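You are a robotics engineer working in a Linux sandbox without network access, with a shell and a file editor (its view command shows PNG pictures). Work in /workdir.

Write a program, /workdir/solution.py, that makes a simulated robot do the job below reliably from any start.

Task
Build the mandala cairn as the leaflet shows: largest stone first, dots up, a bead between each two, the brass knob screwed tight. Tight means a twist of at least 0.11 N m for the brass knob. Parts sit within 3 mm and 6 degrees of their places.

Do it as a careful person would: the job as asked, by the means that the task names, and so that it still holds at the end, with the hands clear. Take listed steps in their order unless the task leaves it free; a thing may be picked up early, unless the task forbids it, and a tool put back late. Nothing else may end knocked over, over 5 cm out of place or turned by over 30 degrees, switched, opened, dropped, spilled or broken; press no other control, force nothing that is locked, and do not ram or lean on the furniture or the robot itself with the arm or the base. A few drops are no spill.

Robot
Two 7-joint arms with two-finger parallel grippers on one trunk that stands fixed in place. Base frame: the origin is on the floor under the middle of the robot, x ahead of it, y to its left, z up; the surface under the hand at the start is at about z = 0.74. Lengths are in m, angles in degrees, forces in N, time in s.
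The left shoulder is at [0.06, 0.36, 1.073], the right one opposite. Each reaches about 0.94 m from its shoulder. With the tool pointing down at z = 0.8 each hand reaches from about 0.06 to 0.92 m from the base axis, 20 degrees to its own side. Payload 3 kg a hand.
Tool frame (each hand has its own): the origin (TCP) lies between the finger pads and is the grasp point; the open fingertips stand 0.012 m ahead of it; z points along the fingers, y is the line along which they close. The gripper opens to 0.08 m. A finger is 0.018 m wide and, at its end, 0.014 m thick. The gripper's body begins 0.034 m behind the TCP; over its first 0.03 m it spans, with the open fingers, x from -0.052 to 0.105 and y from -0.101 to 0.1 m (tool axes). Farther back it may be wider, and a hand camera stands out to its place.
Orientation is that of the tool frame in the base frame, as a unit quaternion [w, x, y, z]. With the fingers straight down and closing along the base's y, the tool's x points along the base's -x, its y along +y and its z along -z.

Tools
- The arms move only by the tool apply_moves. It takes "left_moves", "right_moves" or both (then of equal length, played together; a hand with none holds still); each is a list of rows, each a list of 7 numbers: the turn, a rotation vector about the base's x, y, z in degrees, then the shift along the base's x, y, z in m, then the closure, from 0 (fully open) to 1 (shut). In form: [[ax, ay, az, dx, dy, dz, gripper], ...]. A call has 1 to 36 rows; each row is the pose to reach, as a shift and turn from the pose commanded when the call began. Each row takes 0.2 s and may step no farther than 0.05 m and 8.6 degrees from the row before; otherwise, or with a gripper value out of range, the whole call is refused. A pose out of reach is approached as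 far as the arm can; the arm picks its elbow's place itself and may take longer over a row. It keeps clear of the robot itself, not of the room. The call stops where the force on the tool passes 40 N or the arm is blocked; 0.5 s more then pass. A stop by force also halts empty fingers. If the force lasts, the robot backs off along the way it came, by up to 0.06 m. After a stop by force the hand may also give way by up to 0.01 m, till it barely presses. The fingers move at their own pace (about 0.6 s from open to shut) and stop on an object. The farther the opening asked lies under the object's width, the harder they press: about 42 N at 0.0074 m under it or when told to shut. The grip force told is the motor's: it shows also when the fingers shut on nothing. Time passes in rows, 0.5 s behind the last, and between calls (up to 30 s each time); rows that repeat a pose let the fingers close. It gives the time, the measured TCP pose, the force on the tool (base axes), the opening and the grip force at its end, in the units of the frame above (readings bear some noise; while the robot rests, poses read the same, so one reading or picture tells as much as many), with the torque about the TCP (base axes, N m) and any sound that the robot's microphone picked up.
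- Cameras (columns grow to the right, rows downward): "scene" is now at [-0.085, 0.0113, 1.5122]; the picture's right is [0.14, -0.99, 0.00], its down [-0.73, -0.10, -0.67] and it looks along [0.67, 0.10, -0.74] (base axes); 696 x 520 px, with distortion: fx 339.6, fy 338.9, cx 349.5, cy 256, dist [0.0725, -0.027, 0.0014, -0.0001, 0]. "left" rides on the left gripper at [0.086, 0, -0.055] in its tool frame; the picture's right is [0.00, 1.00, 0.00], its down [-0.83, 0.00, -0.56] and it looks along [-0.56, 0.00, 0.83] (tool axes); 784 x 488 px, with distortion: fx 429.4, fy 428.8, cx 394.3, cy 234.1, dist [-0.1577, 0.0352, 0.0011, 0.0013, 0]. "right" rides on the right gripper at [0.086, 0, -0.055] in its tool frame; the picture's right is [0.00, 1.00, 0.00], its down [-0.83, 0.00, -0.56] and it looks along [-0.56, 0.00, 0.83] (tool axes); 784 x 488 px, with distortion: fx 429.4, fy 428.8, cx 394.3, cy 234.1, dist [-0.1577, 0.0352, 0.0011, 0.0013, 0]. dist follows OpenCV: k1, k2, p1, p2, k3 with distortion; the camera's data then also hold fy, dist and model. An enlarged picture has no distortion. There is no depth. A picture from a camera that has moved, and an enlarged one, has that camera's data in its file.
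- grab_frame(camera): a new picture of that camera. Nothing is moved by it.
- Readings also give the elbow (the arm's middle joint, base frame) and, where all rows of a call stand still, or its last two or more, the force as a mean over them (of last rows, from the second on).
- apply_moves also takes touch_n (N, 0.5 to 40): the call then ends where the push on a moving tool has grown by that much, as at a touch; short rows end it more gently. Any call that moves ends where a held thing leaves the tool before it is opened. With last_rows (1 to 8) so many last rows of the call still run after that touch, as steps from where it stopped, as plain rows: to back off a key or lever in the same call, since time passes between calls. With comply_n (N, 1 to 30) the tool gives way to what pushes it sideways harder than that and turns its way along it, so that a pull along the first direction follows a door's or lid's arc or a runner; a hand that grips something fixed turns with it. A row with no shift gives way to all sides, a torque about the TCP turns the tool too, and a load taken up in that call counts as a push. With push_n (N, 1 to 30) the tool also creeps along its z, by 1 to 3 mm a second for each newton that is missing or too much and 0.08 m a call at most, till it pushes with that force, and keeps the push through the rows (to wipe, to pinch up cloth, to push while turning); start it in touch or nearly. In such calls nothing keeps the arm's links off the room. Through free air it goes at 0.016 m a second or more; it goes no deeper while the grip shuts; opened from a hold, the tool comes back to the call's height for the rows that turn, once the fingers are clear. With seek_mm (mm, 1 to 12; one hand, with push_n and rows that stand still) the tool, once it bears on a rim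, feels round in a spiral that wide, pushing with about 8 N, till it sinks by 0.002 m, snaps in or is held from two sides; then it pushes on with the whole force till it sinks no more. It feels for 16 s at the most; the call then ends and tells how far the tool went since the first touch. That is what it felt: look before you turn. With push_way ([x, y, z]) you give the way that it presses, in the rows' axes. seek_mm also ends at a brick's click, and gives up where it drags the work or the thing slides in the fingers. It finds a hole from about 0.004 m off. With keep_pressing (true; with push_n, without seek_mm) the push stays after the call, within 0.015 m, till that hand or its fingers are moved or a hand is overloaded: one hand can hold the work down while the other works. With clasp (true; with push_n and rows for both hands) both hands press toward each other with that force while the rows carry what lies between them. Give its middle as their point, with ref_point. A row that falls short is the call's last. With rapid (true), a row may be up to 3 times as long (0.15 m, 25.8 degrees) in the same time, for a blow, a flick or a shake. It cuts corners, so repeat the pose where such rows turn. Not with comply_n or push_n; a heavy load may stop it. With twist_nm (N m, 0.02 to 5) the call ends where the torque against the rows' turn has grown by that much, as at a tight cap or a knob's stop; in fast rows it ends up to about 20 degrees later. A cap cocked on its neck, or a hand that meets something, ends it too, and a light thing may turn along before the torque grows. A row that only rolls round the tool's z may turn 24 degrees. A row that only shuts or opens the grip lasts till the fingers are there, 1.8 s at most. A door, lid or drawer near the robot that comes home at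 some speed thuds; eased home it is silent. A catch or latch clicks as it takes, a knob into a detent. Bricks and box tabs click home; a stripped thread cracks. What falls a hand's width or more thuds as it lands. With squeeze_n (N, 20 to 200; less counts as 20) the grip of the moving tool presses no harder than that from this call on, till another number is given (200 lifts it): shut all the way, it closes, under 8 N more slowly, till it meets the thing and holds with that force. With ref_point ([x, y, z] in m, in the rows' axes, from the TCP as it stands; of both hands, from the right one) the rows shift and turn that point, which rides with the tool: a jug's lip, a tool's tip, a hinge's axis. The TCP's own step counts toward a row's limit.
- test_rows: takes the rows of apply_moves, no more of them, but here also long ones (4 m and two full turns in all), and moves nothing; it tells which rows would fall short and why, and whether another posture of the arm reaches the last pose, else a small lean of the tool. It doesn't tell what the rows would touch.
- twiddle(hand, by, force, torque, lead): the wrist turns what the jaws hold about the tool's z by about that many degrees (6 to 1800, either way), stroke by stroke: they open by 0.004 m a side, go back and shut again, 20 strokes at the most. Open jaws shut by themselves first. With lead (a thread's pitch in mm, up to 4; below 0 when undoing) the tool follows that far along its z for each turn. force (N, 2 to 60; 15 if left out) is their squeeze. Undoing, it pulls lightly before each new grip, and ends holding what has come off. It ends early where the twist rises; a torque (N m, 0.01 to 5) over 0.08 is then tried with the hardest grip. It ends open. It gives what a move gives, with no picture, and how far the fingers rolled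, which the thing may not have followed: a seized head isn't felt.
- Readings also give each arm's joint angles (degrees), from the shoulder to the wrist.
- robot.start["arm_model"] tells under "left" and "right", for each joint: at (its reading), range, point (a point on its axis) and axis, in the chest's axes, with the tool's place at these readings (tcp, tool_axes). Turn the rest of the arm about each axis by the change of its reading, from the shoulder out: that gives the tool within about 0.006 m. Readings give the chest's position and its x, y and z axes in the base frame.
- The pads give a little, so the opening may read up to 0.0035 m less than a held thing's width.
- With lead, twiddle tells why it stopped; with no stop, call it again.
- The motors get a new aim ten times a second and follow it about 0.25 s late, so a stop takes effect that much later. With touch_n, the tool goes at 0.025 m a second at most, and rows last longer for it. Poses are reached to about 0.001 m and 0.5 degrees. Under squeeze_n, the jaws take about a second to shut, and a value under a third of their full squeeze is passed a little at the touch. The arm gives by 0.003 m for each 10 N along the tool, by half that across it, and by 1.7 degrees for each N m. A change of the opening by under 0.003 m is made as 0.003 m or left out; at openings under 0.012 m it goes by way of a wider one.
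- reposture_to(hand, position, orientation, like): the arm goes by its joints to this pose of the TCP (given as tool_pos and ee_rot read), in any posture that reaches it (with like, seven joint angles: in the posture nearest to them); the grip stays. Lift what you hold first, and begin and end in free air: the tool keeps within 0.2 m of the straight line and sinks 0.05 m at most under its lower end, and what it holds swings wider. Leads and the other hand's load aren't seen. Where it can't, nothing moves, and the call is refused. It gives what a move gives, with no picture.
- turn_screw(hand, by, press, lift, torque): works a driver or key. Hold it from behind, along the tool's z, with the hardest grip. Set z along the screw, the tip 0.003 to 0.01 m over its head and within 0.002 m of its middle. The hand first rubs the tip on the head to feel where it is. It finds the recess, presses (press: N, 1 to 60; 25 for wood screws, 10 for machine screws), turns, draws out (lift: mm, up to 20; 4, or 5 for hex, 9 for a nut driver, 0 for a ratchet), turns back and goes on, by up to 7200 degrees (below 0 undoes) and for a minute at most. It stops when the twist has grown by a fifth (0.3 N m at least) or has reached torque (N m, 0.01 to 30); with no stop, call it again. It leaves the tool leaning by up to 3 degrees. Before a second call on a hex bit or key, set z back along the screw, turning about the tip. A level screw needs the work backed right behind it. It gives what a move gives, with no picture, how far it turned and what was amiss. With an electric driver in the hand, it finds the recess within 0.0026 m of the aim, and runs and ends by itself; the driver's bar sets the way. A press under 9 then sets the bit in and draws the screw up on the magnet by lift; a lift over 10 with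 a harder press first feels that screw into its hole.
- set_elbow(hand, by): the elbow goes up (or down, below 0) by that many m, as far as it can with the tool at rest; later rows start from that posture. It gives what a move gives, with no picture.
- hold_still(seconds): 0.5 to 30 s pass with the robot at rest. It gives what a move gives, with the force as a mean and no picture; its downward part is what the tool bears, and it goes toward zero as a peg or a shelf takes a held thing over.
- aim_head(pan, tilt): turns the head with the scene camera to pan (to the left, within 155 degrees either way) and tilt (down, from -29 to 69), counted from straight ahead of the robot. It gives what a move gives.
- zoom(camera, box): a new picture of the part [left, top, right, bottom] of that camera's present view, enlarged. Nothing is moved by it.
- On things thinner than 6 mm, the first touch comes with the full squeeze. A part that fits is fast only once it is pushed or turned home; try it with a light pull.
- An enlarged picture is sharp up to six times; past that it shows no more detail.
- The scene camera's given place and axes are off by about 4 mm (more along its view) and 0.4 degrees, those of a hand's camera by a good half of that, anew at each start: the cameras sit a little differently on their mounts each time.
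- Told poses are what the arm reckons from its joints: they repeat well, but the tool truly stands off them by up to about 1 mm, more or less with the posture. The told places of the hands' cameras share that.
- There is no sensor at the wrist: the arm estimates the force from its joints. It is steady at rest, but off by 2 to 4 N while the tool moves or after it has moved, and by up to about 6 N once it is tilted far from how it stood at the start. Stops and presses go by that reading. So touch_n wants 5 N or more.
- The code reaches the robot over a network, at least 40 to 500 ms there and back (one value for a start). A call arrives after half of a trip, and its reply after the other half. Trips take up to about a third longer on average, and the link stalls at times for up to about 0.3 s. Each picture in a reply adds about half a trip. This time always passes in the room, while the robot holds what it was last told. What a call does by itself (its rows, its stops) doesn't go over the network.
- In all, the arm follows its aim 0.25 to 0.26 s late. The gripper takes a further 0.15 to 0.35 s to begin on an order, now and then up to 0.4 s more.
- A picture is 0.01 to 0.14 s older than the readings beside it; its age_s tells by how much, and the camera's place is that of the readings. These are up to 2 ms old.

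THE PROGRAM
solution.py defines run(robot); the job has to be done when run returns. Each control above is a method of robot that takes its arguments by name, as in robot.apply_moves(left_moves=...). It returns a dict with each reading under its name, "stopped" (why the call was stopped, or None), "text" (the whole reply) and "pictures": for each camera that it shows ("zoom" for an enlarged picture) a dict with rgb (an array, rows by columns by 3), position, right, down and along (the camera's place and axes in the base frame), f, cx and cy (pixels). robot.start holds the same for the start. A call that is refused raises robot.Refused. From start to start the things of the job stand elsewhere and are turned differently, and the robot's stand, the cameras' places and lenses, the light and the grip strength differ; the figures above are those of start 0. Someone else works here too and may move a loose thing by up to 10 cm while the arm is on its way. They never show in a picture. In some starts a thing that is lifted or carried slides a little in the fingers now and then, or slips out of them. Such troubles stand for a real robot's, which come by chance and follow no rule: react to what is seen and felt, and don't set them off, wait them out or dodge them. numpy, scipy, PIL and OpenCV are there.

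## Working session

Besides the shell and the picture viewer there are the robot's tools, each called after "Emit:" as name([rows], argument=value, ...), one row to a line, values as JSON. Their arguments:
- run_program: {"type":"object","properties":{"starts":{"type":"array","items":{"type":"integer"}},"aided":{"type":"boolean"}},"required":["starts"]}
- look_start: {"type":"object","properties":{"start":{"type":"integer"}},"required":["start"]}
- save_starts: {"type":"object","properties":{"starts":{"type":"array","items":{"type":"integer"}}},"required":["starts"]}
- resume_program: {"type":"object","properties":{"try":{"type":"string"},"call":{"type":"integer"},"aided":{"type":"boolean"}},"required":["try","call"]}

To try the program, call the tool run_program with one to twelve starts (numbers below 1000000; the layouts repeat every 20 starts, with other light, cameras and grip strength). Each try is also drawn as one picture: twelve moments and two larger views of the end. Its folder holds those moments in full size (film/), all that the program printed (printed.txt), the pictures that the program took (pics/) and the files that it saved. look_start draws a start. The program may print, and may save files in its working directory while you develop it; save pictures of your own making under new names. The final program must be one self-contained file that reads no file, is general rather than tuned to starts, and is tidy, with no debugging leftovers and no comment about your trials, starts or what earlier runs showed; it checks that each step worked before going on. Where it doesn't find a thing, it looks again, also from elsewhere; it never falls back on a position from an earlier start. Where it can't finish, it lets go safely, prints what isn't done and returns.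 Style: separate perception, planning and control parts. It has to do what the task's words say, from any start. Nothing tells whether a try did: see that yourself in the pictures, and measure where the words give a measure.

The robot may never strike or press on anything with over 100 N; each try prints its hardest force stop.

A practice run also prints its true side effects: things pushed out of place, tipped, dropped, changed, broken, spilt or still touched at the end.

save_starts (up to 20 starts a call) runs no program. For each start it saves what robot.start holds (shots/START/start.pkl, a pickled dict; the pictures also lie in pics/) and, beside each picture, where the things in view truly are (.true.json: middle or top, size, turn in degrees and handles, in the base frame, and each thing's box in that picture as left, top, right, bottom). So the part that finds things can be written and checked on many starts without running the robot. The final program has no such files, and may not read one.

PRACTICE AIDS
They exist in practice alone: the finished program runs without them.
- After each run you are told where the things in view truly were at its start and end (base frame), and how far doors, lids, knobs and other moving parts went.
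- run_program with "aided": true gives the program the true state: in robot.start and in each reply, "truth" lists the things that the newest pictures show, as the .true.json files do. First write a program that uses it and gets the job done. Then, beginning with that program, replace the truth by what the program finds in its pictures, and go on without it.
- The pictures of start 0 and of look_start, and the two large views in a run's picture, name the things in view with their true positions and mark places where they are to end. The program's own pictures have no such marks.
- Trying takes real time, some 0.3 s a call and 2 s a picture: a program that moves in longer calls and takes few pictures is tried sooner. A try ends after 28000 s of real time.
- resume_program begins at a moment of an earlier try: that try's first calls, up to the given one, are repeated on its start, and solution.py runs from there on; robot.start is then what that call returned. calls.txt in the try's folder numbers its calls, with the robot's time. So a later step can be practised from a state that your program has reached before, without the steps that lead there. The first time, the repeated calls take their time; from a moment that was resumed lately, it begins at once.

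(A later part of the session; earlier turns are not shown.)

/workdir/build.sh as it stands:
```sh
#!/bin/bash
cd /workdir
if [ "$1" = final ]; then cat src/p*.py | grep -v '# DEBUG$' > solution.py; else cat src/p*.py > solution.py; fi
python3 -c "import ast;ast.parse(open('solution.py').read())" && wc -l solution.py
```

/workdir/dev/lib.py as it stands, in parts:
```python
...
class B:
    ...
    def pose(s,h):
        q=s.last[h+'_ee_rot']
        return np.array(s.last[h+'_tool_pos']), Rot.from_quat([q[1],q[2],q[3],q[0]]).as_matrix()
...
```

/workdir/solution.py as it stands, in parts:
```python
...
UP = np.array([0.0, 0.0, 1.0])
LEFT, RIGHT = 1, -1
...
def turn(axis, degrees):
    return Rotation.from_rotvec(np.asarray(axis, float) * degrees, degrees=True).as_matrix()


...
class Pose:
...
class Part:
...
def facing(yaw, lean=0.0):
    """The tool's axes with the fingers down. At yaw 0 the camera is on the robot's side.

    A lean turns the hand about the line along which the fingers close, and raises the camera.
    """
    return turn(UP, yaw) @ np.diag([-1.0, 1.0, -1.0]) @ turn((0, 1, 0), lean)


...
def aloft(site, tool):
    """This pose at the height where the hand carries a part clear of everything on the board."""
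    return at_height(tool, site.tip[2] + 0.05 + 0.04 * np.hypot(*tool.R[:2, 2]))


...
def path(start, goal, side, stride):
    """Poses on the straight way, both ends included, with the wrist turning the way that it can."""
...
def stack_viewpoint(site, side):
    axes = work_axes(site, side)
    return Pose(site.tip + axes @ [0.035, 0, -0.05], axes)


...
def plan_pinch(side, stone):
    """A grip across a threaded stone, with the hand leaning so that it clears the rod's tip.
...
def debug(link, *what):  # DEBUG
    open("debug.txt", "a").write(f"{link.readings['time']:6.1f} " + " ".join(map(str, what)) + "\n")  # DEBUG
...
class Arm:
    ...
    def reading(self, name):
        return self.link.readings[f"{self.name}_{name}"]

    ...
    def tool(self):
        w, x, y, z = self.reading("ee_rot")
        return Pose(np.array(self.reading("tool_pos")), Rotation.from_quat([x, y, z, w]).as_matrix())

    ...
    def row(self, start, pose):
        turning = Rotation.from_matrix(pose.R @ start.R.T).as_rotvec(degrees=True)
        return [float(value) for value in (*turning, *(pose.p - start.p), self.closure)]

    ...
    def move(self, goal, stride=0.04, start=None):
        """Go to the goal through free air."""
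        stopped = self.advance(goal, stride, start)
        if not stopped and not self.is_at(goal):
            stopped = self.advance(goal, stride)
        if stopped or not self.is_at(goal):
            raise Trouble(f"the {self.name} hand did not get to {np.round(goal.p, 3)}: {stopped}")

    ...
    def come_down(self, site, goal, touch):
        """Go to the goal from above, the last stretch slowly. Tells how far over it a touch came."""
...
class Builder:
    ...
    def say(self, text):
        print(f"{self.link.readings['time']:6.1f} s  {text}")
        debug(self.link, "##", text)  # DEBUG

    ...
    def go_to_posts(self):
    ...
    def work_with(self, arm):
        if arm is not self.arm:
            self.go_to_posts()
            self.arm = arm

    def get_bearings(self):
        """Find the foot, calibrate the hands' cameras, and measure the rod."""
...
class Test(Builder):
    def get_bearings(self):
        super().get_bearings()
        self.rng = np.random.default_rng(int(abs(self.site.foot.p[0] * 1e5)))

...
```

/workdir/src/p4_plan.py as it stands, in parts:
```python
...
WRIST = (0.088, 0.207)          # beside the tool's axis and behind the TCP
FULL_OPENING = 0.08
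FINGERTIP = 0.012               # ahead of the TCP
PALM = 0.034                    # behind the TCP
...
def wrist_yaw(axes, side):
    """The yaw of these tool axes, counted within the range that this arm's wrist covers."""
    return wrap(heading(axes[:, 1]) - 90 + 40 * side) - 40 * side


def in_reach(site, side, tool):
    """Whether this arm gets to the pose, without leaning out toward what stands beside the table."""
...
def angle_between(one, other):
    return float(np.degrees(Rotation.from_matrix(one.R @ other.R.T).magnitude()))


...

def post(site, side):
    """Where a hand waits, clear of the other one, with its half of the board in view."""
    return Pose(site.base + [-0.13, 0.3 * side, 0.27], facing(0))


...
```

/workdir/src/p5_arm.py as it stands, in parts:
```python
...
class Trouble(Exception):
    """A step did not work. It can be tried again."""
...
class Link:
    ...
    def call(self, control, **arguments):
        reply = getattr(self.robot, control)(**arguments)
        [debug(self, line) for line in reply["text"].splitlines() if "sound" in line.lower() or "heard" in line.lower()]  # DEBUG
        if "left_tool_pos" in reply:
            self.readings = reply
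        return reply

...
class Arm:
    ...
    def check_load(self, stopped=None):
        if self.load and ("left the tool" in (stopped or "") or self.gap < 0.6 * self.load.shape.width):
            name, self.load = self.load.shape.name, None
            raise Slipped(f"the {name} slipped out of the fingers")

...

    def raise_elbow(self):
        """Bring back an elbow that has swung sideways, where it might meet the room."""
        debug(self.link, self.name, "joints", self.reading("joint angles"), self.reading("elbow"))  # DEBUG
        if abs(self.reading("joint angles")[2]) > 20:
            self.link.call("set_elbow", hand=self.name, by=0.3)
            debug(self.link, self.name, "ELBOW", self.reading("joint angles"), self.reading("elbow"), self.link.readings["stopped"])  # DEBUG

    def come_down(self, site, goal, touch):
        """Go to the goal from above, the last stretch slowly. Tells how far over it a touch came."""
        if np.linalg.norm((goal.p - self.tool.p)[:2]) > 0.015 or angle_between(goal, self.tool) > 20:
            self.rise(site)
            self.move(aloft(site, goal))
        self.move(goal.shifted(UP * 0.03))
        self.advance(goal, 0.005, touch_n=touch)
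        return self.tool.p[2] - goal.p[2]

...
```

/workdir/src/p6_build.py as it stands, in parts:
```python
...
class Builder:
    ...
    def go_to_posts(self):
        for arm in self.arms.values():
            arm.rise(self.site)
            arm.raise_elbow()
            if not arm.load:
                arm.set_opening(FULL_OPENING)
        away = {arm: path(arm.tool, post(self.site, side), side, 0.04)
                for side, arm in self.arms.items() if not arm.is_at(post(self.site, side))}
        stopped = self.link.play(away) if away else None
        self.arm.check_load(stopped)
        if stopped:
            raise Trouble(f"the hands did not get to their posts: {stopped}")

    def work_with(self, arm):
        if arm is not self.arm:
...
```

Emit:
run_program(starts=[6,16,1], aided=true)

```text
start 6: the program ran to its end; ended at 496 s after 345 calls; force stops 0; side effects: none; picture: runs/021_start6/film.png
truly, at the start (base frame, m): drilled blue stone middle [0.639, 0.142, 0.759], turned 18.0 degrees; wooden bead middle [0.753, 0.149, 0.756], turned -90.0 degrees; drilled teal stone middle [0.743, -0.321, 0.758], turned 10.0 degrees; wooden bead middle [0.753, -0.231, 0.756], turned -90.0 degrees; drilled purple stone middle [0.743, 0.239, 0.758], turned 5.0 degrees; wooden bead middle [0.643, 0.239, 0.756], turned -90.0 degrees; drilled red stone middle [0.666, -0.219, 0.757], turned 121.0 degrees; brass knob middle [0.643, -0.321, 0.762], turned -90.0 degrees; cairn foot middle [0.713, -0.041, 0.827], turned -90.0 degrees; cairn work board middle [0.693, -0.041, 0.744], turned -90.0 degrees; cairn leaflet middle [0.991, -0.13, 0.873], turned -87.0 degrees
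truly, at the end (base frame, m): drilled blue stone middle [0.712, -0.041, 0.787], turned -90.0 degrees; wooden bead middle [0.712, -0.041, 0.869], turned -118.0 degrees; drilled teal stone middle [0.712, -0.041, 0.82], turned 98.0 degrees; wooden bead middle [0.713, -0.041, 0.837], turned -61.0 degrees; drilled purple stone middle [0.713, -0.041, 0.853], turned -106.0 degrees; drilled red stone middle [0.713, -0.042, 0.884], turned 86.0 degrees; brass knob middle [0.643, -0.321, 0.762], turned -90.0 degrees; cairn foot middle [0.713, -0.041, 0.827], turned -90.0 degrees; cairn work board middle [0.693, -0.041, 0.744], turned -90.0 degrees
  35.5 s  MISTURN -7
  50.2 s  the blue stone does not show in line with the foot
  79.2 s  the blue stone is on the rod
 115.3 s  the bead is on the rod
 136.6 s  MISTURN 7
 150.8 s  the teal stone does not show in line with the foot
 155.2 s  the right hand did not get to [ 0.714 -0.049  0.994]: None
 166.3 s  the teal stone does not show in line with the foot
 170.8 s  the right hand did not get to [ 0.714 -0.049  0.994]: None
 182.1 s  the teal stone does not show in line with the foot
 186.8 s  the right hand did not get to [ 0.714 -0.049  0.994]: None
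 197.8 s  the teal stone does not show in line with the foot
 202.4 s  the right hand did not get to [ 0.714 -0.049  0.994]: None
 213.7 s  the teal stone is on the rod
 246.6 s  the bead is on the rod
 270.1 s  MISTURN -18
 285.4 s  the purple stone does not show in line with the foot
 290.8 s  the left hand did not get to [ 0.715 -0.034  0.994]: None
 303.9 s  the purple stone does not show in line with the foot
 309.2 s  the left hand did not get to [ 0.715 -0.034  0.995]: None
 322.3 s  the purple stone does not show in line with the foot
 327.9 s  the left hand did not get to [ 0.714 -0.034  0.994]: None
 341.0 s  the purple stone does not show in line with the foot
 346.6 s  the left hand did not get to [ 0.714 -0.034  0.994]: None
 359.8 s  the purple stone is on the rod
 393.7 s  the bead is on the rod
 414.4 s  MISTURN -7
 426.1 s  the red stone does not show in line with the foot
 431.8 s  the right hand did not get to [ 0.713 -0.049  0.994]: None
 442.6 s  the red stone does not show in line with the foot
 448.2 s  the right hand did not get to [ 0.712 -0.049  0.994]: None
 458.9 s  the red stone does not show in line with the foot
 464.6 s  the right hand did not get to [ 0.712 -0.049  0.994]: None
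 475.3 s  the red stone does not show in line with the foot
 481.0 s  the right hand did not get to [ 0.712 -0.049  0.994]: None
 491.6 s  the red stone is on the rod
 491.6 s  giving up: enough. Not done: brass knob, screwing the knob down tight

start 16: the program ran to its end; ended at 383 s after 257 calls; force stops 0; side effects: none; picture: runs/021_start16/film.png
truly, at the start (base frame, m): drilled blue stone middle [0.403, 0.199, 0.759], turned -15.0 degrees; wooden bead middle [0.493, 0.214, 0.756], turned 153.0 degrees; drilled teal stone middle [0.493, -0.271, 0.758], turned 10.0 degrees; wooden bead middle [0.503, -0.181, 0.756], turned -90.0 degrees; drilled purple stone middle [0.508, 0.302, 0.758], turned -162.0 degrees; wooden bead middle [0.393, 0.289, 0.756], turned -90.0 degrees; drilled red stone middle [0.403, -0.181, 0.757], turned -10.0 degrees; brass knob middle [0.398, -0.291, 0.762], turned 12.0 degrees; cairn leaflet middle [0.728, -0.04, 0.873], turned -93.0 degrees; cairn foot middle [0.463, 0.009, 0.827], turned -90.0 degrees; cairn work board middle [0.443, 0.009, 0.744], turned -90.0 degrees
truly, at the end (base frame, m): drilled blue stone middle [0.462, 0.009, 0.787], turned -90.0 degrees; wooden bead middle [0.463, 0.009, 0.869], turned 125.0 degrees; drilled teal stone middle [0.462, 0.009, 0.82], turned 92.0 degrees; wooden bead middle [0.463, 0.009, 0.837], turned -62.0 degrees; drilled purple stone middle [0.462, 0.009, 0.853], turned 92.0 degrees; drilled red stone middle [0.462, 0.009, 0.884], turned 93.0 degrees; brass knob middle [0.398, -0.291, 0.762], turned 12.0 degrees; cairn foot middle [0.463, 0.009, 0.827], turned -90.0 degrees; cairn work board middle [0.443, 0.009, 0.744], turned -90.0 degrees
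  30.7 s  MISTURN -18
  44.9 s  the blue stone does not show in line with the foot
  71.7 s  the blue stone is on the rod
 106.5 s  the bead is on the rod
 129.1 s  MISTURN 18
 143.9 s  the teal stone does not show in line with the foot
 175.6 s  the teal stone is on the rod
 207.6 s  the bead is on the rod
 230.6 s  MISTURN -11
 245.6 s  the purple stone does not show in line with the foot
 277.4 s  the purple stone is on the rod
 309.8 s  the bead is on the rod
 333.0 s  MISTURN -11
 346.6 s  the red stone does not show in line with the foot
 377.7 s  the red stone is on the rod
 377.7 s  giving up: enough. Not done: brass knob, screwing the knob down tight

start 1: the program ran to its end; ended at 379 s after 246 calls; force stops 0; side effects: none; picture: runs/021_start1/film.png
truly, at the start (base frame, m): drilled blue stone middle [0.553, 0.199, 0.759], turned -15.0 degrees; wooden bead middle [0.641, 0.184, 0.756], turned -80.0 degrees; drilled teal stone middle [0.643, -0.271, 0.758], turned 10.0 degrees; wooden bead middle [0.641, -0.166, 0.756], turned -141.0 degrees; drilled purple stone middle [0.627, 0.286, 0.758], turned 80.0 degrees; wooden bead middle [0.543, 0.289, 0.756], turned -90.0 degrees; drilled red stone middle [0.553, -0.181, 0.757], turned -10.0 degrees; brass knob middle [0.543, -0.271, 0.762], turned -90.0 degrees; cairn foot middle [0.613, 0.009, 0.827], turned -90.0 degrees; cairn work board middle [0.593, 0.009, 0.744], turned -90.0 degrees; cairn leaflet middle [0.874, -0.027, 0.873], turned -87.0 degrees
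truly, at the end (base frame, m): drilled blue stone middle [0.614, 0.009, 0.787], turned -90.0 degrees; wooden bead middle [0.614, 0.009, 0.869], turned -112.0 degrees; drilled teal stone middle [0.613, 0.009, 0.82], turned 92.0 degrees; wooden bead middle [0.614, 0.009, 0.837], turned -106.0 degrees; drilled purple stone middle [0.614, 0.009, 0.853], turned 92.0 degrees; drilled red stone middle [0.614, 0.009, 0.884], turned 94.0 degrees; brass knob middle [0.543, -0.271, 0.762], turned -90.0 degrees; cairn foot middle [0.614, 0.009, 0.827], turned -90.0 degrees; cairn work board middle [0.593, 0.009, 0.744], turned -90.0 degrees
  31.1 s  MISTURN 7
  46.0 s  the blue stone does not show in line with the foot
  73.1 s  the blue stone is on the rod
 107.9 s  the bead is on the rod
 130.1 s  MISTURN 7
 144.9 s  the teal stone does not show in line with the foot
 176.3 s  the teal stone is on the rod
 208.8 s  the bead is on the rod
 229.9 s  MISTURN 7
 244.1 s  the purple stone does not show in line with the foot
 275.4 s  the purple stone is on the rod
 308.0 s  the bead is on the rod
 329.3 s  MISTURN -11
 343.5 s  the red stone does not show in line with the foot
 374.4 s  the red stone is on the rod
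 374.4 s  giving up: enough. Not done: brass knob, screwing the knob down tight
```

```bash
cd /workdir && grep -E "pinch|ELBOW|seated .* stone" runs/021_start1/debug.txt runs/021_start16/debug.txt | cut -d: -f2- | cut -c1-200; echo; grep -E "joints" runs/021_start*/debug.txt | awk -F'[][,]' '{print $4}' | sort -n | awk 'NR<=3{print} {a[NR]=$0} END{print "...";print a[NR-2];print a[NR-1];print a[NR]}'; grep -A2 "did not get" runs/021_start6/debug.txt | head -12
cat > dev/reach.py <<'E'


class Test(Builder):
    def build(self):
        self.get_bearings()
        site = self.site
        for side in (LEFT, RIGHT):
            arm = self.arms[side]
            self.work_with(arm)
            for index, off in ((2, 20), (6, -20)):
                self.arm.move(stack_viewpoint(site, side))
                seat = site.seat(index)
                pinch = plan_pinch(side, Part(seat.shape, Pose(seat.pose.p, turn(UP, off) @ seat.pose.R)))
                poses = path(arm.tool, aloft(site, pinch), side, 0.04)
                r = self.link.robot.test_rows(**{f"{arm.name}_moves": [arm.row(poses[0], p) for p in poses[1:]]})
                debug(self.link, "direct", r["text"][:600])
                try:
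                    arm.move(aloft(site, Pose(pinch.p, facing(60 * side))))
                    arm.come_down(site, pinch, 8)
                    debug(self.link, "there", arm.tool.p - pinch.p, arm.reading("joint angles"), arm.reading("elbow"))
                    self.go_to_posts()
                except Trouble as t:
                    self.say(t)
                    self.go_to_posts()
        arm = self.arm
        arm.move(aloft(site, Pose(site.base + [0, -0.03, 0], facing(90, -50))))
        arm.move(aloft(site, Pose(site.base + [-0.11, -0.05, 0], facing(-30, -25))))
        self.go_to_posts()
        self.go_to_posts()


Builder = Test
E
./build.sh && cat dev/reach.py >> solution.py
```

```text
  46.0 seated blue stone [-0.  -0.6 -2.5] yaw 7.0 support 0.95
  54.8 pinch [-0.0034  0.0274  0.0084] 0.0524 [-0.7, 0.0, -0.8] [-6.7, 44.4, 37.0, 114.7, 51.1, 13.7, -113.8]
  61.0 left ELBOW [-7.6, 20.0, 34.3, 116.0, 43.2, 37.9, -99.1] [0.237, 0.3372, 1.3471] None
  73.1 seated blue stone [ 0.3 -0.8 -2.2] yaw -0.1 support 0.93
  74.5 left ELBOW [2.4, 25.5, 30.3, 105.1, -15.7, 53.6, -50.3] [0.2579, 0.3101, 1.3282] None
 109.4 left ELBOW [11.2, 23.6, 20.5, 105.4, -10.2, 52.7, -53.6] [0.2479, 0.293, 1.3321] None
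 144.9 seated teal stone [ 0.  -0.2 -1.6] yaw 6.2 support 0.94
 158.9 pinch [ 0.0008 -0.0075  0.0062] 0.0486 [-2.0, 0.8, -1.0] [9.2, 44.5, 12.3, 103.7, 84.1, 59.8, 35.1]
 176.3 seated teal stone [-0.   0.6 -2.3] yaw 0.5 support 0.94
 244.1 seated purple stone [-0.9 -1.  -1.6] yaw 8.9 support 0.89
 258.2 pinch [-0.0016  0.0074  0.0061] 0.0413 [-1.7, -1.7, -0.6] [5.5, 35.7, 17.1, 114.2, 99.9, 50.0, 30.5]
 275.4 seated purple stone [ 0.1 -0.  -1.1] yaw 2.4 support 0.96
 343.5 seated red stone [-0.1 -0.3 -0.9] yaw -7.4 support 0.87
 357.3 pinch [-0.0004 -0.0077  0.0066] 0.0343 [-2.3, -0.4, 0.2] [9.3, 32.4, 14.8, 114.0, 99.2, 51.0, 34.3]
 374.4 seated red stone [ 0.1 -0.6 -2. ] yaw 3.1 support 0.88
  44.9 seated blue stone [ 0.5  0.2 -2.2] yaw -16.9 support 0.88
  54.2 pinch [0.0083 0.0275 0.0082] 0.0525 [0.9, 0.1, -1.6] [13.8, 28.2, 18.0, 129.8, 67.9, 33.2, -139.2]
  60.1 left ELBOW [11.7, -3.0, 21.9, 141.1, 66.5, 36.8, -110.0] [0.1119, 0.3179, 1.3931] None
  71.7 seated blue stone [-0.7 -0.2 -1.5] yaw 0.4 support 0.93
  72.8 left ELBOW [-21.7, 6.3, 60.0, 133.1, -7.9, 44.0, -46.2] [0.1568, 0.3219, 1.383] None
 107.8 left ELBOW [-72.7, -8.7, 110.7, 133.1, 11.3, 44.2, -60.0] [0.1107, 0.2639, 1.381] None
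 112.4 left ELBOW [-150.7, 51.7, 160.5, 168.0, -17.1, 63.0, 24.7] [-0.1011, 0.482, 1.3299] None
 143.9 seated teal stone [-0.2 -0.1 -1.8] yaw 17.8 support 0.95
 157.7 pinch [ 0.0023 -0.0073  0.0062] 0.0485 [3.3, 2.1, 1.1] [17.0, 32.6, 7.8, 124.9, 85.8, 65.6, 24.4]
 161.8 left ELBOW [-151.2, 51.7, 161.0, 168.1, -16.7, 62.9, 24.4] [-0.1019, 0.48, 1.33] None
 175.6 seated teal stone [-1.  -0.1 -1.7] yaw 1.4 support 0.93
 176.7 left ELBOW [-151.1, 51.7, 160.8, 168.0, -16.8, 62.9, 24.4] [-0.1019, 0.48, 1.33] None
 208.6 left ELBOW [-150.9, 51.7, 160.7, 168.0, -16.9, 62.9, 24.6] [-0.1009, 0.4808, 1.3299] None
 212.8 left ELBOW [-150.9, 51.7, 160.6, 168.0, -17.0, 63.0, 24.6] [-0.1009, 0.4808, 1.3299] None
 245.6 seated purple stone [-0.   0.2 -1.8] yaw -8.9 support 0.95
 259.8 pinch [0.001  0.0076 0.0062] 0.0413 [1.2, -3.4, 0.1] [-26.7, 37.7, 52.2, 133.3, 79.8, 41.0, 24.8]
 265.3 left ELBOW [-52.4, 5.9, 80.4, 142.1, 99.0, 51.8, 37.6] [0.1529, 0.3472, 1.3859] None
 277.4 seated purple stone [-0.8  0.  -1.9] yaw 2.1 support 0.95
 278.5 left ELBOW [-67.1, -12.2, 104.8, 132.7, 17.0, 45.5, -64.5] [0.0999, 0.2492, 1.3769] None
 311.2 left ELBOW [-82.6, -6.0, 120.7, 133.1, 7.6, 44.3, -57.8] [0.121, 0.276, 1.383] None
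 315.7 left ELBOW [-148.3, 52.3, 157.8, 167.9, -19.3, 63.7, 26.6] [-0.0969, 0.4929, 1.3269] None
 346.6 seated red stone [-0.1 -0.6 -1. ] yaw -7.0 support 0.88
 360.2 pinch [-0.0012 -0.0076  0.0071] 0.0343 [1.2, 1.3, 1.0] [16.0, 16.4, 14.3, 139.3, 115.9, 53.4, 21.6]
 364.0 left ELBOW [-153.4, 51.0, 163.1, 168.1, -14.7, 62.4, 22.8] [-0.1051, 0.4692, 1.333] None
 377.7 seated red stone [-0.4 -0.2 -1.5] yaw 1.9 support 0.87
 380.2 left ELBOW [-153.2, 51.0, 162.9, 168.1, -14.8, 62.5, 22.9] [-0.104, 0.47, 1.3329] None

 -16.5
 -16.4
 -16.3
...
 160.8
 161.0
 162.9
 155.2 ## the right hand did not get to [ 0.714 -0.049  0.994]: None
 155.2 left joints [23.9, 0.8, -12.8, 125.6, -0.1, 53.7, 11.4] [0.1453, 0.3419, 1.3881]
 155.2 right joints [24.4, 65.3, 2.3, 27.7, -4.9, 109.2, -8.6] [0.351, -0.224, 1.13]
--
 170.8 ## the right hand did not get to [ 0.714 -0.049  0.994]: None
 170.8 left joints [23.8, 0.8, -12.7, 125.6, 0.0, 53.7, 11.3] [0.1453, 0.3419, 1.3881]
 170.8 right joints [26.6, 66.3, -5.2, 26.1, 1.1, 109.8, -11.0] [0.3522, -0.222, 1.125]
--
 186.8 ## the right hand did not get to [ 0.714 -0.049  0.994]: None
 186.8 left joints [23.8, 0.8, -12.7, 125.6, 0.0, 53.7, 11.4] [0.1453, 0.3419, 1.3881]
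 186.8 right joints [27.0, 66.7, -7.0, 25.2, 2.5, 110.4, -11.3] [0.352, -0.222, 1.123]
--
1504 solution.py
```

Emit:
run_program(starts=[6], aided=true)

```text
start 6: the program ran to its end; ended at 111 s after 50 calls; force stops 0; side effects: none; picture: runs/022_start6/film.png
truly, at the start (base frame, m): drilled blue stone middle [0.639, 0.142, 0.759], turned 18.0 degrees; wooden bead middle [0.753, 0.149, 0.756], turned -90.0 degrees; drilled teal stone middle [0.743, -0.321, 0.758], turned 10.0 degrees; wooden bead middle [0.753, -0.231, 0.756], turned -90.0 degrees; drilled purple stone middle [0.743, 0.239, 0.758], turned 5.0 degrees; wooden bead middle [0.643, 0.239, 0.756], turned -90.0 degrees; drilled red stone middle [0.666, -0.219, 0.757], turned 121.0 degrees; brass knob middle [0.643, -0.321, 0.762], turned -90.0 degrees; cairn foot middle [0.713, -0.041, 0.827], turned -90.0 degrees; cairn work board middle [0.693, -0.041, 0.744], turned -90.0 degrees; cairn leaflet middle [0.991, -0.13, 0.873], turned -87.0 degrees
truly, at the end (base frame, m): drilled blue stone middle [0.639, 0.142, 0.759], turned 18.0 degrees; wooden bead middle [0.753, 0.149, 0.756], turned -90.0 degrees; drilled teal stone middle [0.743, -0.321, 0.758], turned 10.0 degrees; wooden bead middle [0.753, -0.231, 0.756], turned -90.0 degrees; drilled purple stone middle [0.743, 0.239, 0.758], turned 5.0 degrees; wooden bead middle [0.643, 0.239, 0.756], turned -90.0 degrees; drilled red stone middle [0.666, -0.219, 0.757], turned 121.0 degrees; brass knob middle [0.643, -0.321, 0.762], turned -90.0 degrees; cairn foot middle [0.713, -0.041, 0.827], turned -90.0 degrees; cairn work board middle [0.693, -0.041, 0.744], turned -90.0 degrees
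```

```bash
cd /workdir && cut -c1-400 runs/022_start6/debug.txt
```

```text
   0.0 left joints [7.0, -6.3, 6.5, 131.8, 0.9, 54.5, 12.9] [0.105, 0.345, 1.396]
   0.0 right joints [8.9, 4.1, 5.2, 125.4, -0.4, 50.4, 14.5] [0.162, -0.3361, 1.3821]
   9.4 rod [ 0.7128 -0.0417  0.9071]
  12.2 foot [ 0.7128 -0.0417  0.7641] 90.6 close 90.0
  13.4 direct left hand would fall short: row 7, 8, 9, 10, 11, 12, 13, 14, 15, 16, 17, 18, 19, 20, 21, 22, 23, 24, 25, 26, 27, 28, 29, 30, 31, 32 (row 7: the arm is stretched; short by 0.002 m and 3.0 degrees; another posture of the arm reaches the last pose)
  25.4 there [0.00029682 0.00019678 0.00010838] [9.7, 52.1, 19.4, 90.6, 105.6, 37.5, 33.2] [0.3481, 0.283, 1.2061]
  27.2 left joints [8.4, 33.2, 21.3, 98.1, 97.8, 34.8, 50.2] [0.2898, 0.296, 1.295]
  28.1 left ELBOW [8.4, 33.2, 21.3, 98.2, 97.9, 34.8, 50.1] [0.2898, 0.296, 1.295] None
  28.1 right joints [2.5, -1.1, -0.7, 128.0, 0.1, 53.0, 1.9] [0.1361, -0.3579, 1.3912]
  37.1 direct left hand would fall short: row 7, 8, 9, 10, 11, 12, 13, 14, 15, 16, 17, 18, 19, 20, 21, 22, 23, 24, 25, 26, 27, 28 (row 7: the arm is stretched; short by 0.003 m and 7.0 degrees; another posture of the arm reaches the last pose)
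  47.9 there [-0.0004755  -0.00020551 -0.00019162] [5.2, 61.7, 20.7, 65.8, 55.2, 72.4, 59.6] [0.3708, 0.3031, 1.155]
  49.3 left joints [3.7, 51.8, 21.9, 69.1, 55.6, 74.9, 65.8] [0.3531, 0.3101, 1.208]
  50.2 left ELBOW [3.7, 51.9, 21.9, 69.1, 55.6, 74.9, 65.8] [0.3531, 0.3101, 1.208] None
  50.2 right joints [2.5, -1.1, -0.7, 128.0, 0.1, 53.0, 1.9] [0.1361, -0.3579, 1.3912]
  54.5 left joints [2.8, 0.7, 8.1, 125.6, 0.0, 53.7, 11.2] [0.145, 0.3441, 1.388]
  54.5 right joints [2.5, -1.1, -0.7, 128.0, 0.1, 53.0, 1.9] [0.1361, -0.3579, 1.3912]
  58.4 direct right hand would fall short: row 10, 11, 12, 13, 14, 15, 16, 17, 18, 19, 20, 21, 22, 23, 24, 25, 26, 27, 28 (row 10: the arm is stretched; short by 0.003 m and 6.0 degrees; another posture of the arm reaches the last pose)
  69.4 there [-8.17674430e-05 -1.70424671e-04  9.08381942e-04] [2.4, 64.1, 13.5, 67.9, 57.9, 78.2, 51.4] [0.3781, -0.328, 1.139]
  69.4 left joints [2.9, 0.7, 8.1, 125.6, 0.0, 53.7, 11.2] [0.145, 0.3441, 1.388]
  71.2 right joints [1.3, 46.6, 13.6, 75.2, 59.6, 82.9, 60.2] [0.3439, -0.3342, 1.2321]
  78.4 direct right hand would fall short: row 11, 12, 13, 14, 15, 16, 17, 18, 19, 20, 21, 22, 23, 24, 25, 26, 27, 28, 30, 31, 32 (row 11: the arm is stretched; short by 0.002 m and 3.0 degrees; another posture of the arm reaches the last pose)
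  90.1 there [0.00039055 0.00013186 0.00010838] [6.4, 38.7, 13.1, 102.7, 102.0, 45.6, 38.6] [0.3172, -0.312, 1.269]
  90.1 left joints [2.9, 0.7, 8.1, 125.6, 0.0, 53.7, 11.2] [0.145, 0.3441, 1.388]
  91.5 right joints [6.1, 27.3, 13.7, 106.0, 96.9, 44.5, 49.6] [0.2729, -0.3179, 1.3169]
 106.0 left joints [2.9, 0.7, 8.1, 125.6, 0.0, 53.7, 11.2] [0.145, 0.3441, 1.388]
 106.0 right joints [99.3, 36.2, -72.4, 122.5, 21.5, 34.9, 47.7] [0.1039, -0.1429, 1.3131]
 107.6 right ELBOW [77.3, 17.9, -49.1, 123.0, -14.8, 33.6, 72.5] [0.153, -0.2292, 1.3572] None
 109.8 left joints [2.9, 0.7, 8.1, 125.6, 0.0, 53.7, 11.2] [0.145, 0.3441, 1.388]
 109.8 right joints [55.9, -1.7, -53.6, 127.7, -1.9, 53.0, 3.2] [0.1371, -0.365, 1.3901]
 110.7 right ELBOW [55.9, -1.7, -53.6, 127.7, -2.0, 53.0, 3.4] [0.1369, -0.364, 1.3899] None
```

View /workdir/runs/020_start6/film/11_432s.png

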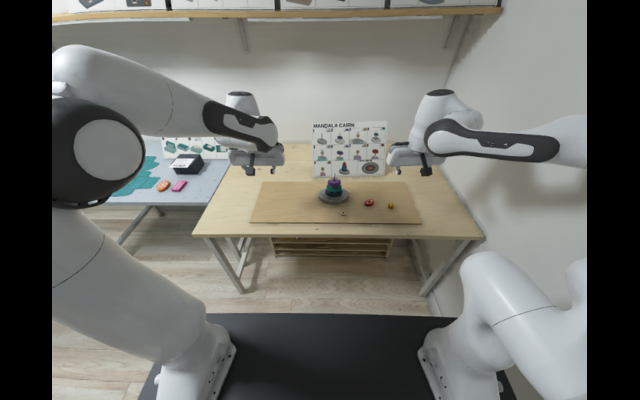

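```bash
cd /workdir && python3 - <<'E'
def sub(path, old, new):
    s=open(path).read(); assert s.count(old)==1,(path,old,s.count(old)); open(path,'w').write(s.replace(old,new))
p4='src/p4_plan.py'
sub(p4,'''def post(site, side):''','''def way_over(site, side, goal):
    """The poses aloft that lead over the goal. The wrist turns before it leans, to stay in reach."""
    upright = aloft(site, Pose(goal.p, facing(min(wrist_yaw(goal.R, side) * side, 60) * side)))
    if angle_between(upright, goal) > 30 and in_reach(site, side, upright):
        return [upright, aloft(site, goal)]
    return [aloft(site, goal)]


def post(site, side):''')
sub(p4,'''FULL_OPENING = 0.08
''','''ELBOW_UP = [0, 0, 0, 128, 0, 53, 0]             # joint angles with the arm in an upright plane
FULL_OPENING = 0.08
''')
p5='src/p5_arm.py'
s=open(p5).read()
a=s.index('    def raise_elbow'); b=s.index('    def come_down')
s=s[:a]+'''    def untwist(self):
        """Roll a twisted upper arm back, or the elbow would swing out at the next reach."""
        debug(self.link, self.name, "joints", self.reading("joint angles"), self.reading("elbow"))  # DEBUG
        if abs(self.reading("joint angles")[2]) > 25:
            self.link.call("reposture_to", hand=self.name, position=list(self.reading("tool_pos")),
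                           orientation=list(self.reading("ee_rot")), like=ELBOW_UP)
            debug(self.link, self.name, "ELBOW", self.reading("joint angles"), self.reading("elbow"), self.link.readings["stopped"])  # DEBUG

'''+s[b:]
open(p5,'w').write(s)
sub(p5,'''            self.move(aloft(site, goal))
''','''            for pose in way_over(site, self.side, goal):
                self.move(pose)
''')
p6='src/p6_build.py'
sub(p6,'''            arm.raise_elbow()
''','')
sub(p6,'''        self.arm.check_load(stopped)
        if stopped:
            raise Trouble(f"the hands did not''','''        self.arm.check_load(stopped)
        for arm in away:
            arm.untwist()
        if stopped:
            raise Trouble(f"the hands did not''')
E
./build.sh && cat dev/reach.py >> solution.py && sed -i 's/^                    arm.move(aloft(site, Pose(pinch.p, facing(60 \* side))))$//' solution.py
```

```text
1516 solution.py
```

Emit:
run_program(starts=[6,16], aided=true)

```text
start 6: the program ran to its end; ended at 110 s after 47 calls; force stops 0; side effects: none; picture: runs/023_start6/film.png
truly, at the start (base frame, m): drilled blue stone middle [0.639, 0.142, 0.759], turned 18.0 degrees; wooden bead middle [0.753, 0.149, 0.756], turned -90.0 degrees; drilled teal stone middle [0.743, -0.321, 0.758], turned 10.0 degrees; wooden bead middle [0.753, -0.231, 0.756], turned -90.0 degrees; drilled purple stone middle [0.743, 0.239, 0.758], turned 5.0 degrees; wooden bead middle [0.643, 0.239, 0.756], turned -90.0 degrees; drilled red stone middle [0.666, -0.219, 0.757], turned 121.0 degrees; brass knob middle [0.643, -0.321, 0.762], turned -90.0 degrees; cairn foot middle [0.713, -0.041, 0.827], turned -90.0 degrees; cairn work board middle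 [0.693, -0.041, 0.744], turned -90.0 degrees; cairn leaflet middle [0.991, -0.13, 0.873], turned -87.0 degrees
truly, at the end (base frame, m): drilled blue stone middle [0.639, 0.142, 0.759], turned 18.0 degrees; wooden bead middle [0.753, 0.149, 0.756], turned -90.0 degrees; drilled teal stone middle [0.743, -0.321, 0.758], turned 10.0 degrees; wooden bead middle [0.753, -0.231, 0.756], turned -90.0 degrees; drilled purple stone middle [0.743, 0.239, 0.758], turned 5.0 degrees; wooden bead middle [0.643, 0.239, 0.756], turned -90.0 degrees; drilled red stone middle [0.666, -0.219, 0.757], turned 121.0 degrees; brass knob middle [0.643, -0.321, 0.762], turned -90.0 degrees; cairn foot middle [0.713, -0.041, 0.827], turned -90.0 degrees; cairn work board middle [0.693, -0.041, 0.744], turned -90.0 degrees

start 16: the program ran to its end; ended at 106 s after 48 calls; force stops 0; side effects: none; picture: runs/023_start16/film.png
truly, at the start (base frame, m): drilled blue stone middle [0.403, 0.199, 0.759], turned -15.0 degrees; wooden bead middle [0.493, 0.214, 0.756], turned 153.0 degrees; drilled teal stone middle [0.493, -0.271, 0.758], turned 10.0 degrees; wooden bead middle [0.503, -0.181, 0.756], turned -90.0 degrees; drilled purple stone middle [0.508, 0.302, 0.758], turned -162.0 degrees; wooden bead middle [0.393, 0.289, 0.756], turned -90.0 degrees; drilled red stone middle [0.403, -0.181, 0.757], turned -10.0 degrees; brass knob middle [0.398, -0.291, 0.762], turned 12.0 degrees; cairn leaflet middle [0.728, -0.04, 0.873], turned -93.0 degrees; cairn foot middle [0.463, 0.009, 0.827], turned -90.0 degrees; cairn work board middle [0.443, 0.009, 0.744], turned -90.0 degrees
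truly, at the end (base frame, m): drilled blue stone middle [0.403, 0.199, 0.759], turned -15.0 degrees; wooden bead middle [0.493, 0.214, 0.756], turned 153.0 degrees; drilled teal stone middle [0.493, -0.271, 0.758], turned 10.0 degrees; wooden bead middle [0.503, -0.181, 0.756], turned -90.0 degrees; drilled purple stone middle [0.508, 0.302, 0.758], turned -162.0 degrees; wooden bead middle [0.393, 0.289, 0.756], turned -90.0 degrees; drilled red stone middle [0.403, -0.181, 0.757], turned -10.0 degrees; brass knob middle [0.398, -0.291, 0.762], turned 12.0 degrees; cairn foot middle [0.463, 0.009, 0.827], turned -90.0 degrees; cairn leaflet middle [0.728, -0.04, 0.873], turned -93.0 degrees; cairn work board middle [0.443, 0.009, 0.744], turned -90.0 degrees
  97.3 s  giving up: the right hand did not get to [ 0.353 -0.042  0.973]: stopped in row 1 (right hand): the arm was blocked; the commanded pose is now the measured one. Not done: blue stone, bead, teal stone, bead, purple stone, bead, red stone, brass knob, screwing the knob down tight
 106.0 s  the hands could not be taken clear: the hands did not get to their posts: stopped in row 2 (right hand): the arm was blocked; the commanded pose is now the measured one
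```

```bash
cd /workdir && grep -hv direct runs/023_start6/debug.txt runs/023_start16/debug.txt | cut -c1-200; tail -5 runs/023_start6/calls.txt
```

```text
   2.2 left joints [5.9, 0.5, 5.4, 126.1, 0.0, 53.4, 11.3] [0.1441, 0.343, 1.388]
   2.2 right joints [2.5, -1.0, -0.7, 128.0, 0.1, 53.0, 1.9] [0.137, -0.358, 1.39]
   9.6 rod [ 0.7128 -0.0418  0.9071]
  12.4 foot [ 0.7128 -0.0418  0.7641] 90.5 close 90.0
  25.6 there [ 0.00039054  0.00017506 -0.00030237] [9.8, 52.1, 19.2, 90.6, 105.9, 37.9, 33.0] [0.348, 0.2833, 1.206]
  33.2 left joints [6.6, 0.6, 4.3, 125.8, 0.4, 53.3, 10.7] [0.144, 0.3439, 1.3879]
  46.8 there [-0.00038178 -0.00022855  0.00119763] [5.3, 61.7, 20.5, 65.6, 55.3, 72.7, 59.5] [0.3711, 0.3021, 1.155]
  52.4 left joints [3.3, 0.6, 7.8, 125.8, -0.2, 53.4, 11.5] [0.1439, 0.3439, 1.3879]
  67.1 there [8.28471735e-06 1.06526609e-04 4.97629420e-04] [2.4, 64.4, 13.4, 67.5, 57.8, 78.5, 51.6] [0.3792, -0.3271, 1.1371]
  73.5 right joints [2.7, -0.9, -0.6, 127.7, -0.1, 53.0, 2.0] [0.138, -0.3571, 1.3899]
  88.4 there [-1.93941833e-05  5.10141306e-04  2.97629420e-04] [6.6, 38.5, 13.0, 102.9, 102.4, 45.4, 38.5] [0.316, -0.3118, 1.2701]
  95.6 right joints [3.5, -0.9, -1.5, 127.6, -0.2, 53.0, 1.8] [0.138, -0.357, 1.39]
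 106.6 right joints [101.1, 4.5, -99.9, 127.4, 5.4, 53.7, -2.3] [0.1381, -0.334, 1.389]
 110.3 right ELBOW [6.8, -0.8, -4.8, 127.3, -0.5, 53.8, 2.3] [0.138, -0.358, 1.39] None
   2.6 left joints [6.4, -48.8, 5.4, 168.2, 4.6, 60.5, 7.7] [-0.1228, 0.373, 1.343]
   2.6 right joints [9.5, -48.3, 3.9, 168.1, 3.4, 60.2, 10.4] [-0.1199, -0.384, 1.345]
   8.5 rod [0.4628 0.0082 0.9065]
  10.3 foot [0.4628 0.0082 0.7635] 90.7 close 90.1
  23.3 there [ 0.00013929 -0.00013799  0.00074882] [25.1, 23.8, 5.5, 141.0, 135.6, 57.1, 9.6] [0.2399, 0.2669, 1.3289]
  30.9 left joints [12.9, -49.4, -2.2, 168.5, -1.9, 60.8, 12.4] [-0.1211, 0.4049, 1.341]
  44.5 there [ 6.69734527e-05  5.17530173e-05 -4.51179278e-04] [28.6, 23.2, -6.9, 128.5, 83.7, 73.8, 29.8] [0.24, 0.2731, 1.3312]
  50.0 left joints [20.1, -49.6, -10.1, 168.1, -8.3, 61.6, 17.4] [-0.112, 0.438, 1.3401]
  63.9 there [0.00023878 0.00038681 0.00034882] [22.4, 32.9, 1.8, 123.7, 84.6, 69.1, 25.0] [0.2821, -0.266, 1.2929]
  69.9 right joints [16.7, -48.3, -2.8, 167.8, -2.5, 60.6, 16.3] [-0.1122, -0.416, 1.345]
  84.4 there [-8.89063294e-05  9.70697322e-05  2.48820722e-04] [42.9, 13.9, -9.0, 143.1, 135.6, 53.8, 18.4] [0.1821, -0.264, 1.3601]
  91.5 right joints [25.3, -49.5, -11.9, 168.0, -10.4, 61.1, 22.4] [-0.1031, -0.4551, 1.3402]
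  97.3 ## giving up: the right hand did not get to [ 0.353 -0.042  0.973]: stopped in row 1 (right hand): the arm was blocked; the commanded pose is now the measured one. Not done: blue stone, bead, t
  99.5 right joints [120.2, -58.5, -95.4, 145.0, -43.2, 14.7, -36.9] [0.2691, -0.555, 1.232]
 106.0 right ELBOW [-65.7, 49.1, 86.6, 141.9, -53.1, 19.6, -51.0] [0.235, -0.5469, 1.276] stopped (right hand): the arm was blocked (forearm on something outside); the commanded pose is now the measur
 106.0 ## the hands could not be taken clear: the hands did not get to their posts: stopped in row 2 (right hand): the arm was blocked; the commanded pose is now the measured one
43 95.6 s apply_moves
44 99.8 s apply_moves
45 104.3 s apply_moves
46 106.6 s apply_moves
47 110.3 s reposture_to
```

```bash
cd /workdir && grep -l "not where it was" runs/*/printed.txt; echo ---; grep -h "slipped\|caught\|does not lie\|not on the rod" runs/01[0-4]*/printed.txt | sed 's/^ *[0-9.]* s *//' | sort | uniq -c; ls -d runs/01[0-4]* | wc -l; python3 - <<'E'
import pickle,glob
s=pickle.load(open(sorted(glob.glob('/workdir/shots/*/start.pkl'))[0],'rb'))
for j in s['arm_model']['right']['joints'] if 'joints' in s['arm_model']['right'] else s['arm_model']['right'].items(): print(j)
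E
```

```text
runs/014_start35/printed.txt
runs/014_start46/printed.txt
runs/019_start1/printed.txt
---
      3 the bead caught on the rod
      1 the brass knob is not on the rod
      1 the brass knob slipped out of the fingers
      1 the knob caught on the rod
      1 the purple stone caught on the rod
      1 the purple stone is not on the rod
      1 the purple stone slipped out of the fingers
      1 the teal stone caught on the rod
      1 the teal stone is not on the rod
      1 the teal stone slipped out of the fingers
23
('at', [21.6, -5.16, 5.12, 131.35, 0.57, 53.79, 26.31])
('range', [[-164.0, 164.0], [-99.0, 99.0], [-164.0, 164.0], [6.0, 174.0], [-164.0, 164.0], [-33.0, 179.0], [-209.0, 119.0]])
('point', [[0.06, -0.36, 0.0], [0.06, -0.36, 0.0], [0.0336, -0.3705, 0.3147], [0.1069, -0.3335, 0.3221], [0.4278, -0.1735, 0.1618], [0.4278, -0.1735, 0.1618], [0.5067, -0.1344, 0.0548]])
('axis', [[0.0, 0.0, 1.0], [-0.3682, 0.9298, 0.0], [-0.0837, -0.0331, 0.9959], [-0.4494, 0.8933, -0.008], [0.7229, 0.3583, -0.5908], [-0.4442, 0.8959, -0.0001], [0.0001, -0.0001, -1.0]])
('slides', [False, False, False, False, False, False, False])
('tcp', [0.5067, -0.1344, -0.0452])
('tool_axes', [[-1.0, -0.001, -0.0001], [-0.001, 1.0, -0.0001], [0.0001, -0.0001, -1.0]])
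```

```bash
cd /workdir && for f in runs/014_start35/printed.txt runs/014_start46/printed.txt runs/019_start1/printed.txt; do echo == $f; grep -B4 -A4 "not where it was" $f | cut -c1-170 | head -14; done
```

```text
== runs/014_start35/printed.txt
 204.0 s  seated bead [-0.2 -0.9  1.1] yaw 0.0 support 0.93
 204.0 s  the bead is on the rod
 208.8 s  take purple stone [0.743 0.189 0.759] 5 with left yaw 5 opening 0.066 width 0.042 room 0.039
 232.8 s  rod [ 0.7219 -0.0918  0.9004] support 0.48
 232.8 s  the foot is not where it was
 255.0 s  rod [ 0.7226 -0.0922  0.8987] support 0.34
 255.0 s  the foot is not where it was
 277.0 s  rod [ 0.7218 -0.0923  0.8975] support 0.33
 277.0 s  the foot is not where it was
 288.4 s  the rod's tip is not to be seen
 304.1 s  take purple stone [0.744 0.189 0.758] 5 with left yaw 5 opening 0.066 width 0.042 room 0.039
 327.6 s  rod [ 0.7215 -0.0915  0.8986] support 0.36
 327.6 s  the foot is not where it was
 349.8 s  rod [ 0.7224 -0.0922  0.8981] support 0.43
== runs/014_start46/printed.txt
 148.4 s  seated bead [0.7 0.9 0. ] yaw 0.0 support 0.93
 148.4 s  the bead is on the rod
 151.8 s  take purple stone [0.742 0.239 0.758] 5 with left yaw 5 opening 0.066 width 0.042 room 0.033
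 169.8 s  rod [ 0.724  -0.0326  0.8967] support 0.28
 169.8 s  the foot is not where it was
 186.1 s  rod [ 0.7243 -0.0326  0.8959] support 0.38
 186.1 s  the foot is not where it was
 202.6 s  rod [ 0.7225 -0.0326  0.8998] support 0.40
 202.6 s  the foot is not where it was
 210.8 s  the rod's tip is not to be seen
 223.0 s  take purple stone [0.743 0.24  0.757] 5 with left yaw 5 opening 0.066 width 0.042 room 0.033
 240.8 s  rod [ 0.7242 -0.0325  0.8961] support 0.31
 240.8 s  the foot is not where it was
 257.0 s  rod [ 0.7248 -0.0326  0.8964] support 0.33
== runs/019_start1/printed.txt
 162.2 s  the bead is on the rod
 183.6 s  MISTURN -6
 198.2 s  the teal stone sits askew
 211.8 s  the teal stone is on the rod
 215.1 s  the foot is not where it was
 248.3 s  the bead is on the rod
 282.8 s  the purple stone is on the rod
 315.2 s  the bead is on the rod
 327.8 s  the red stone shows no dots
```

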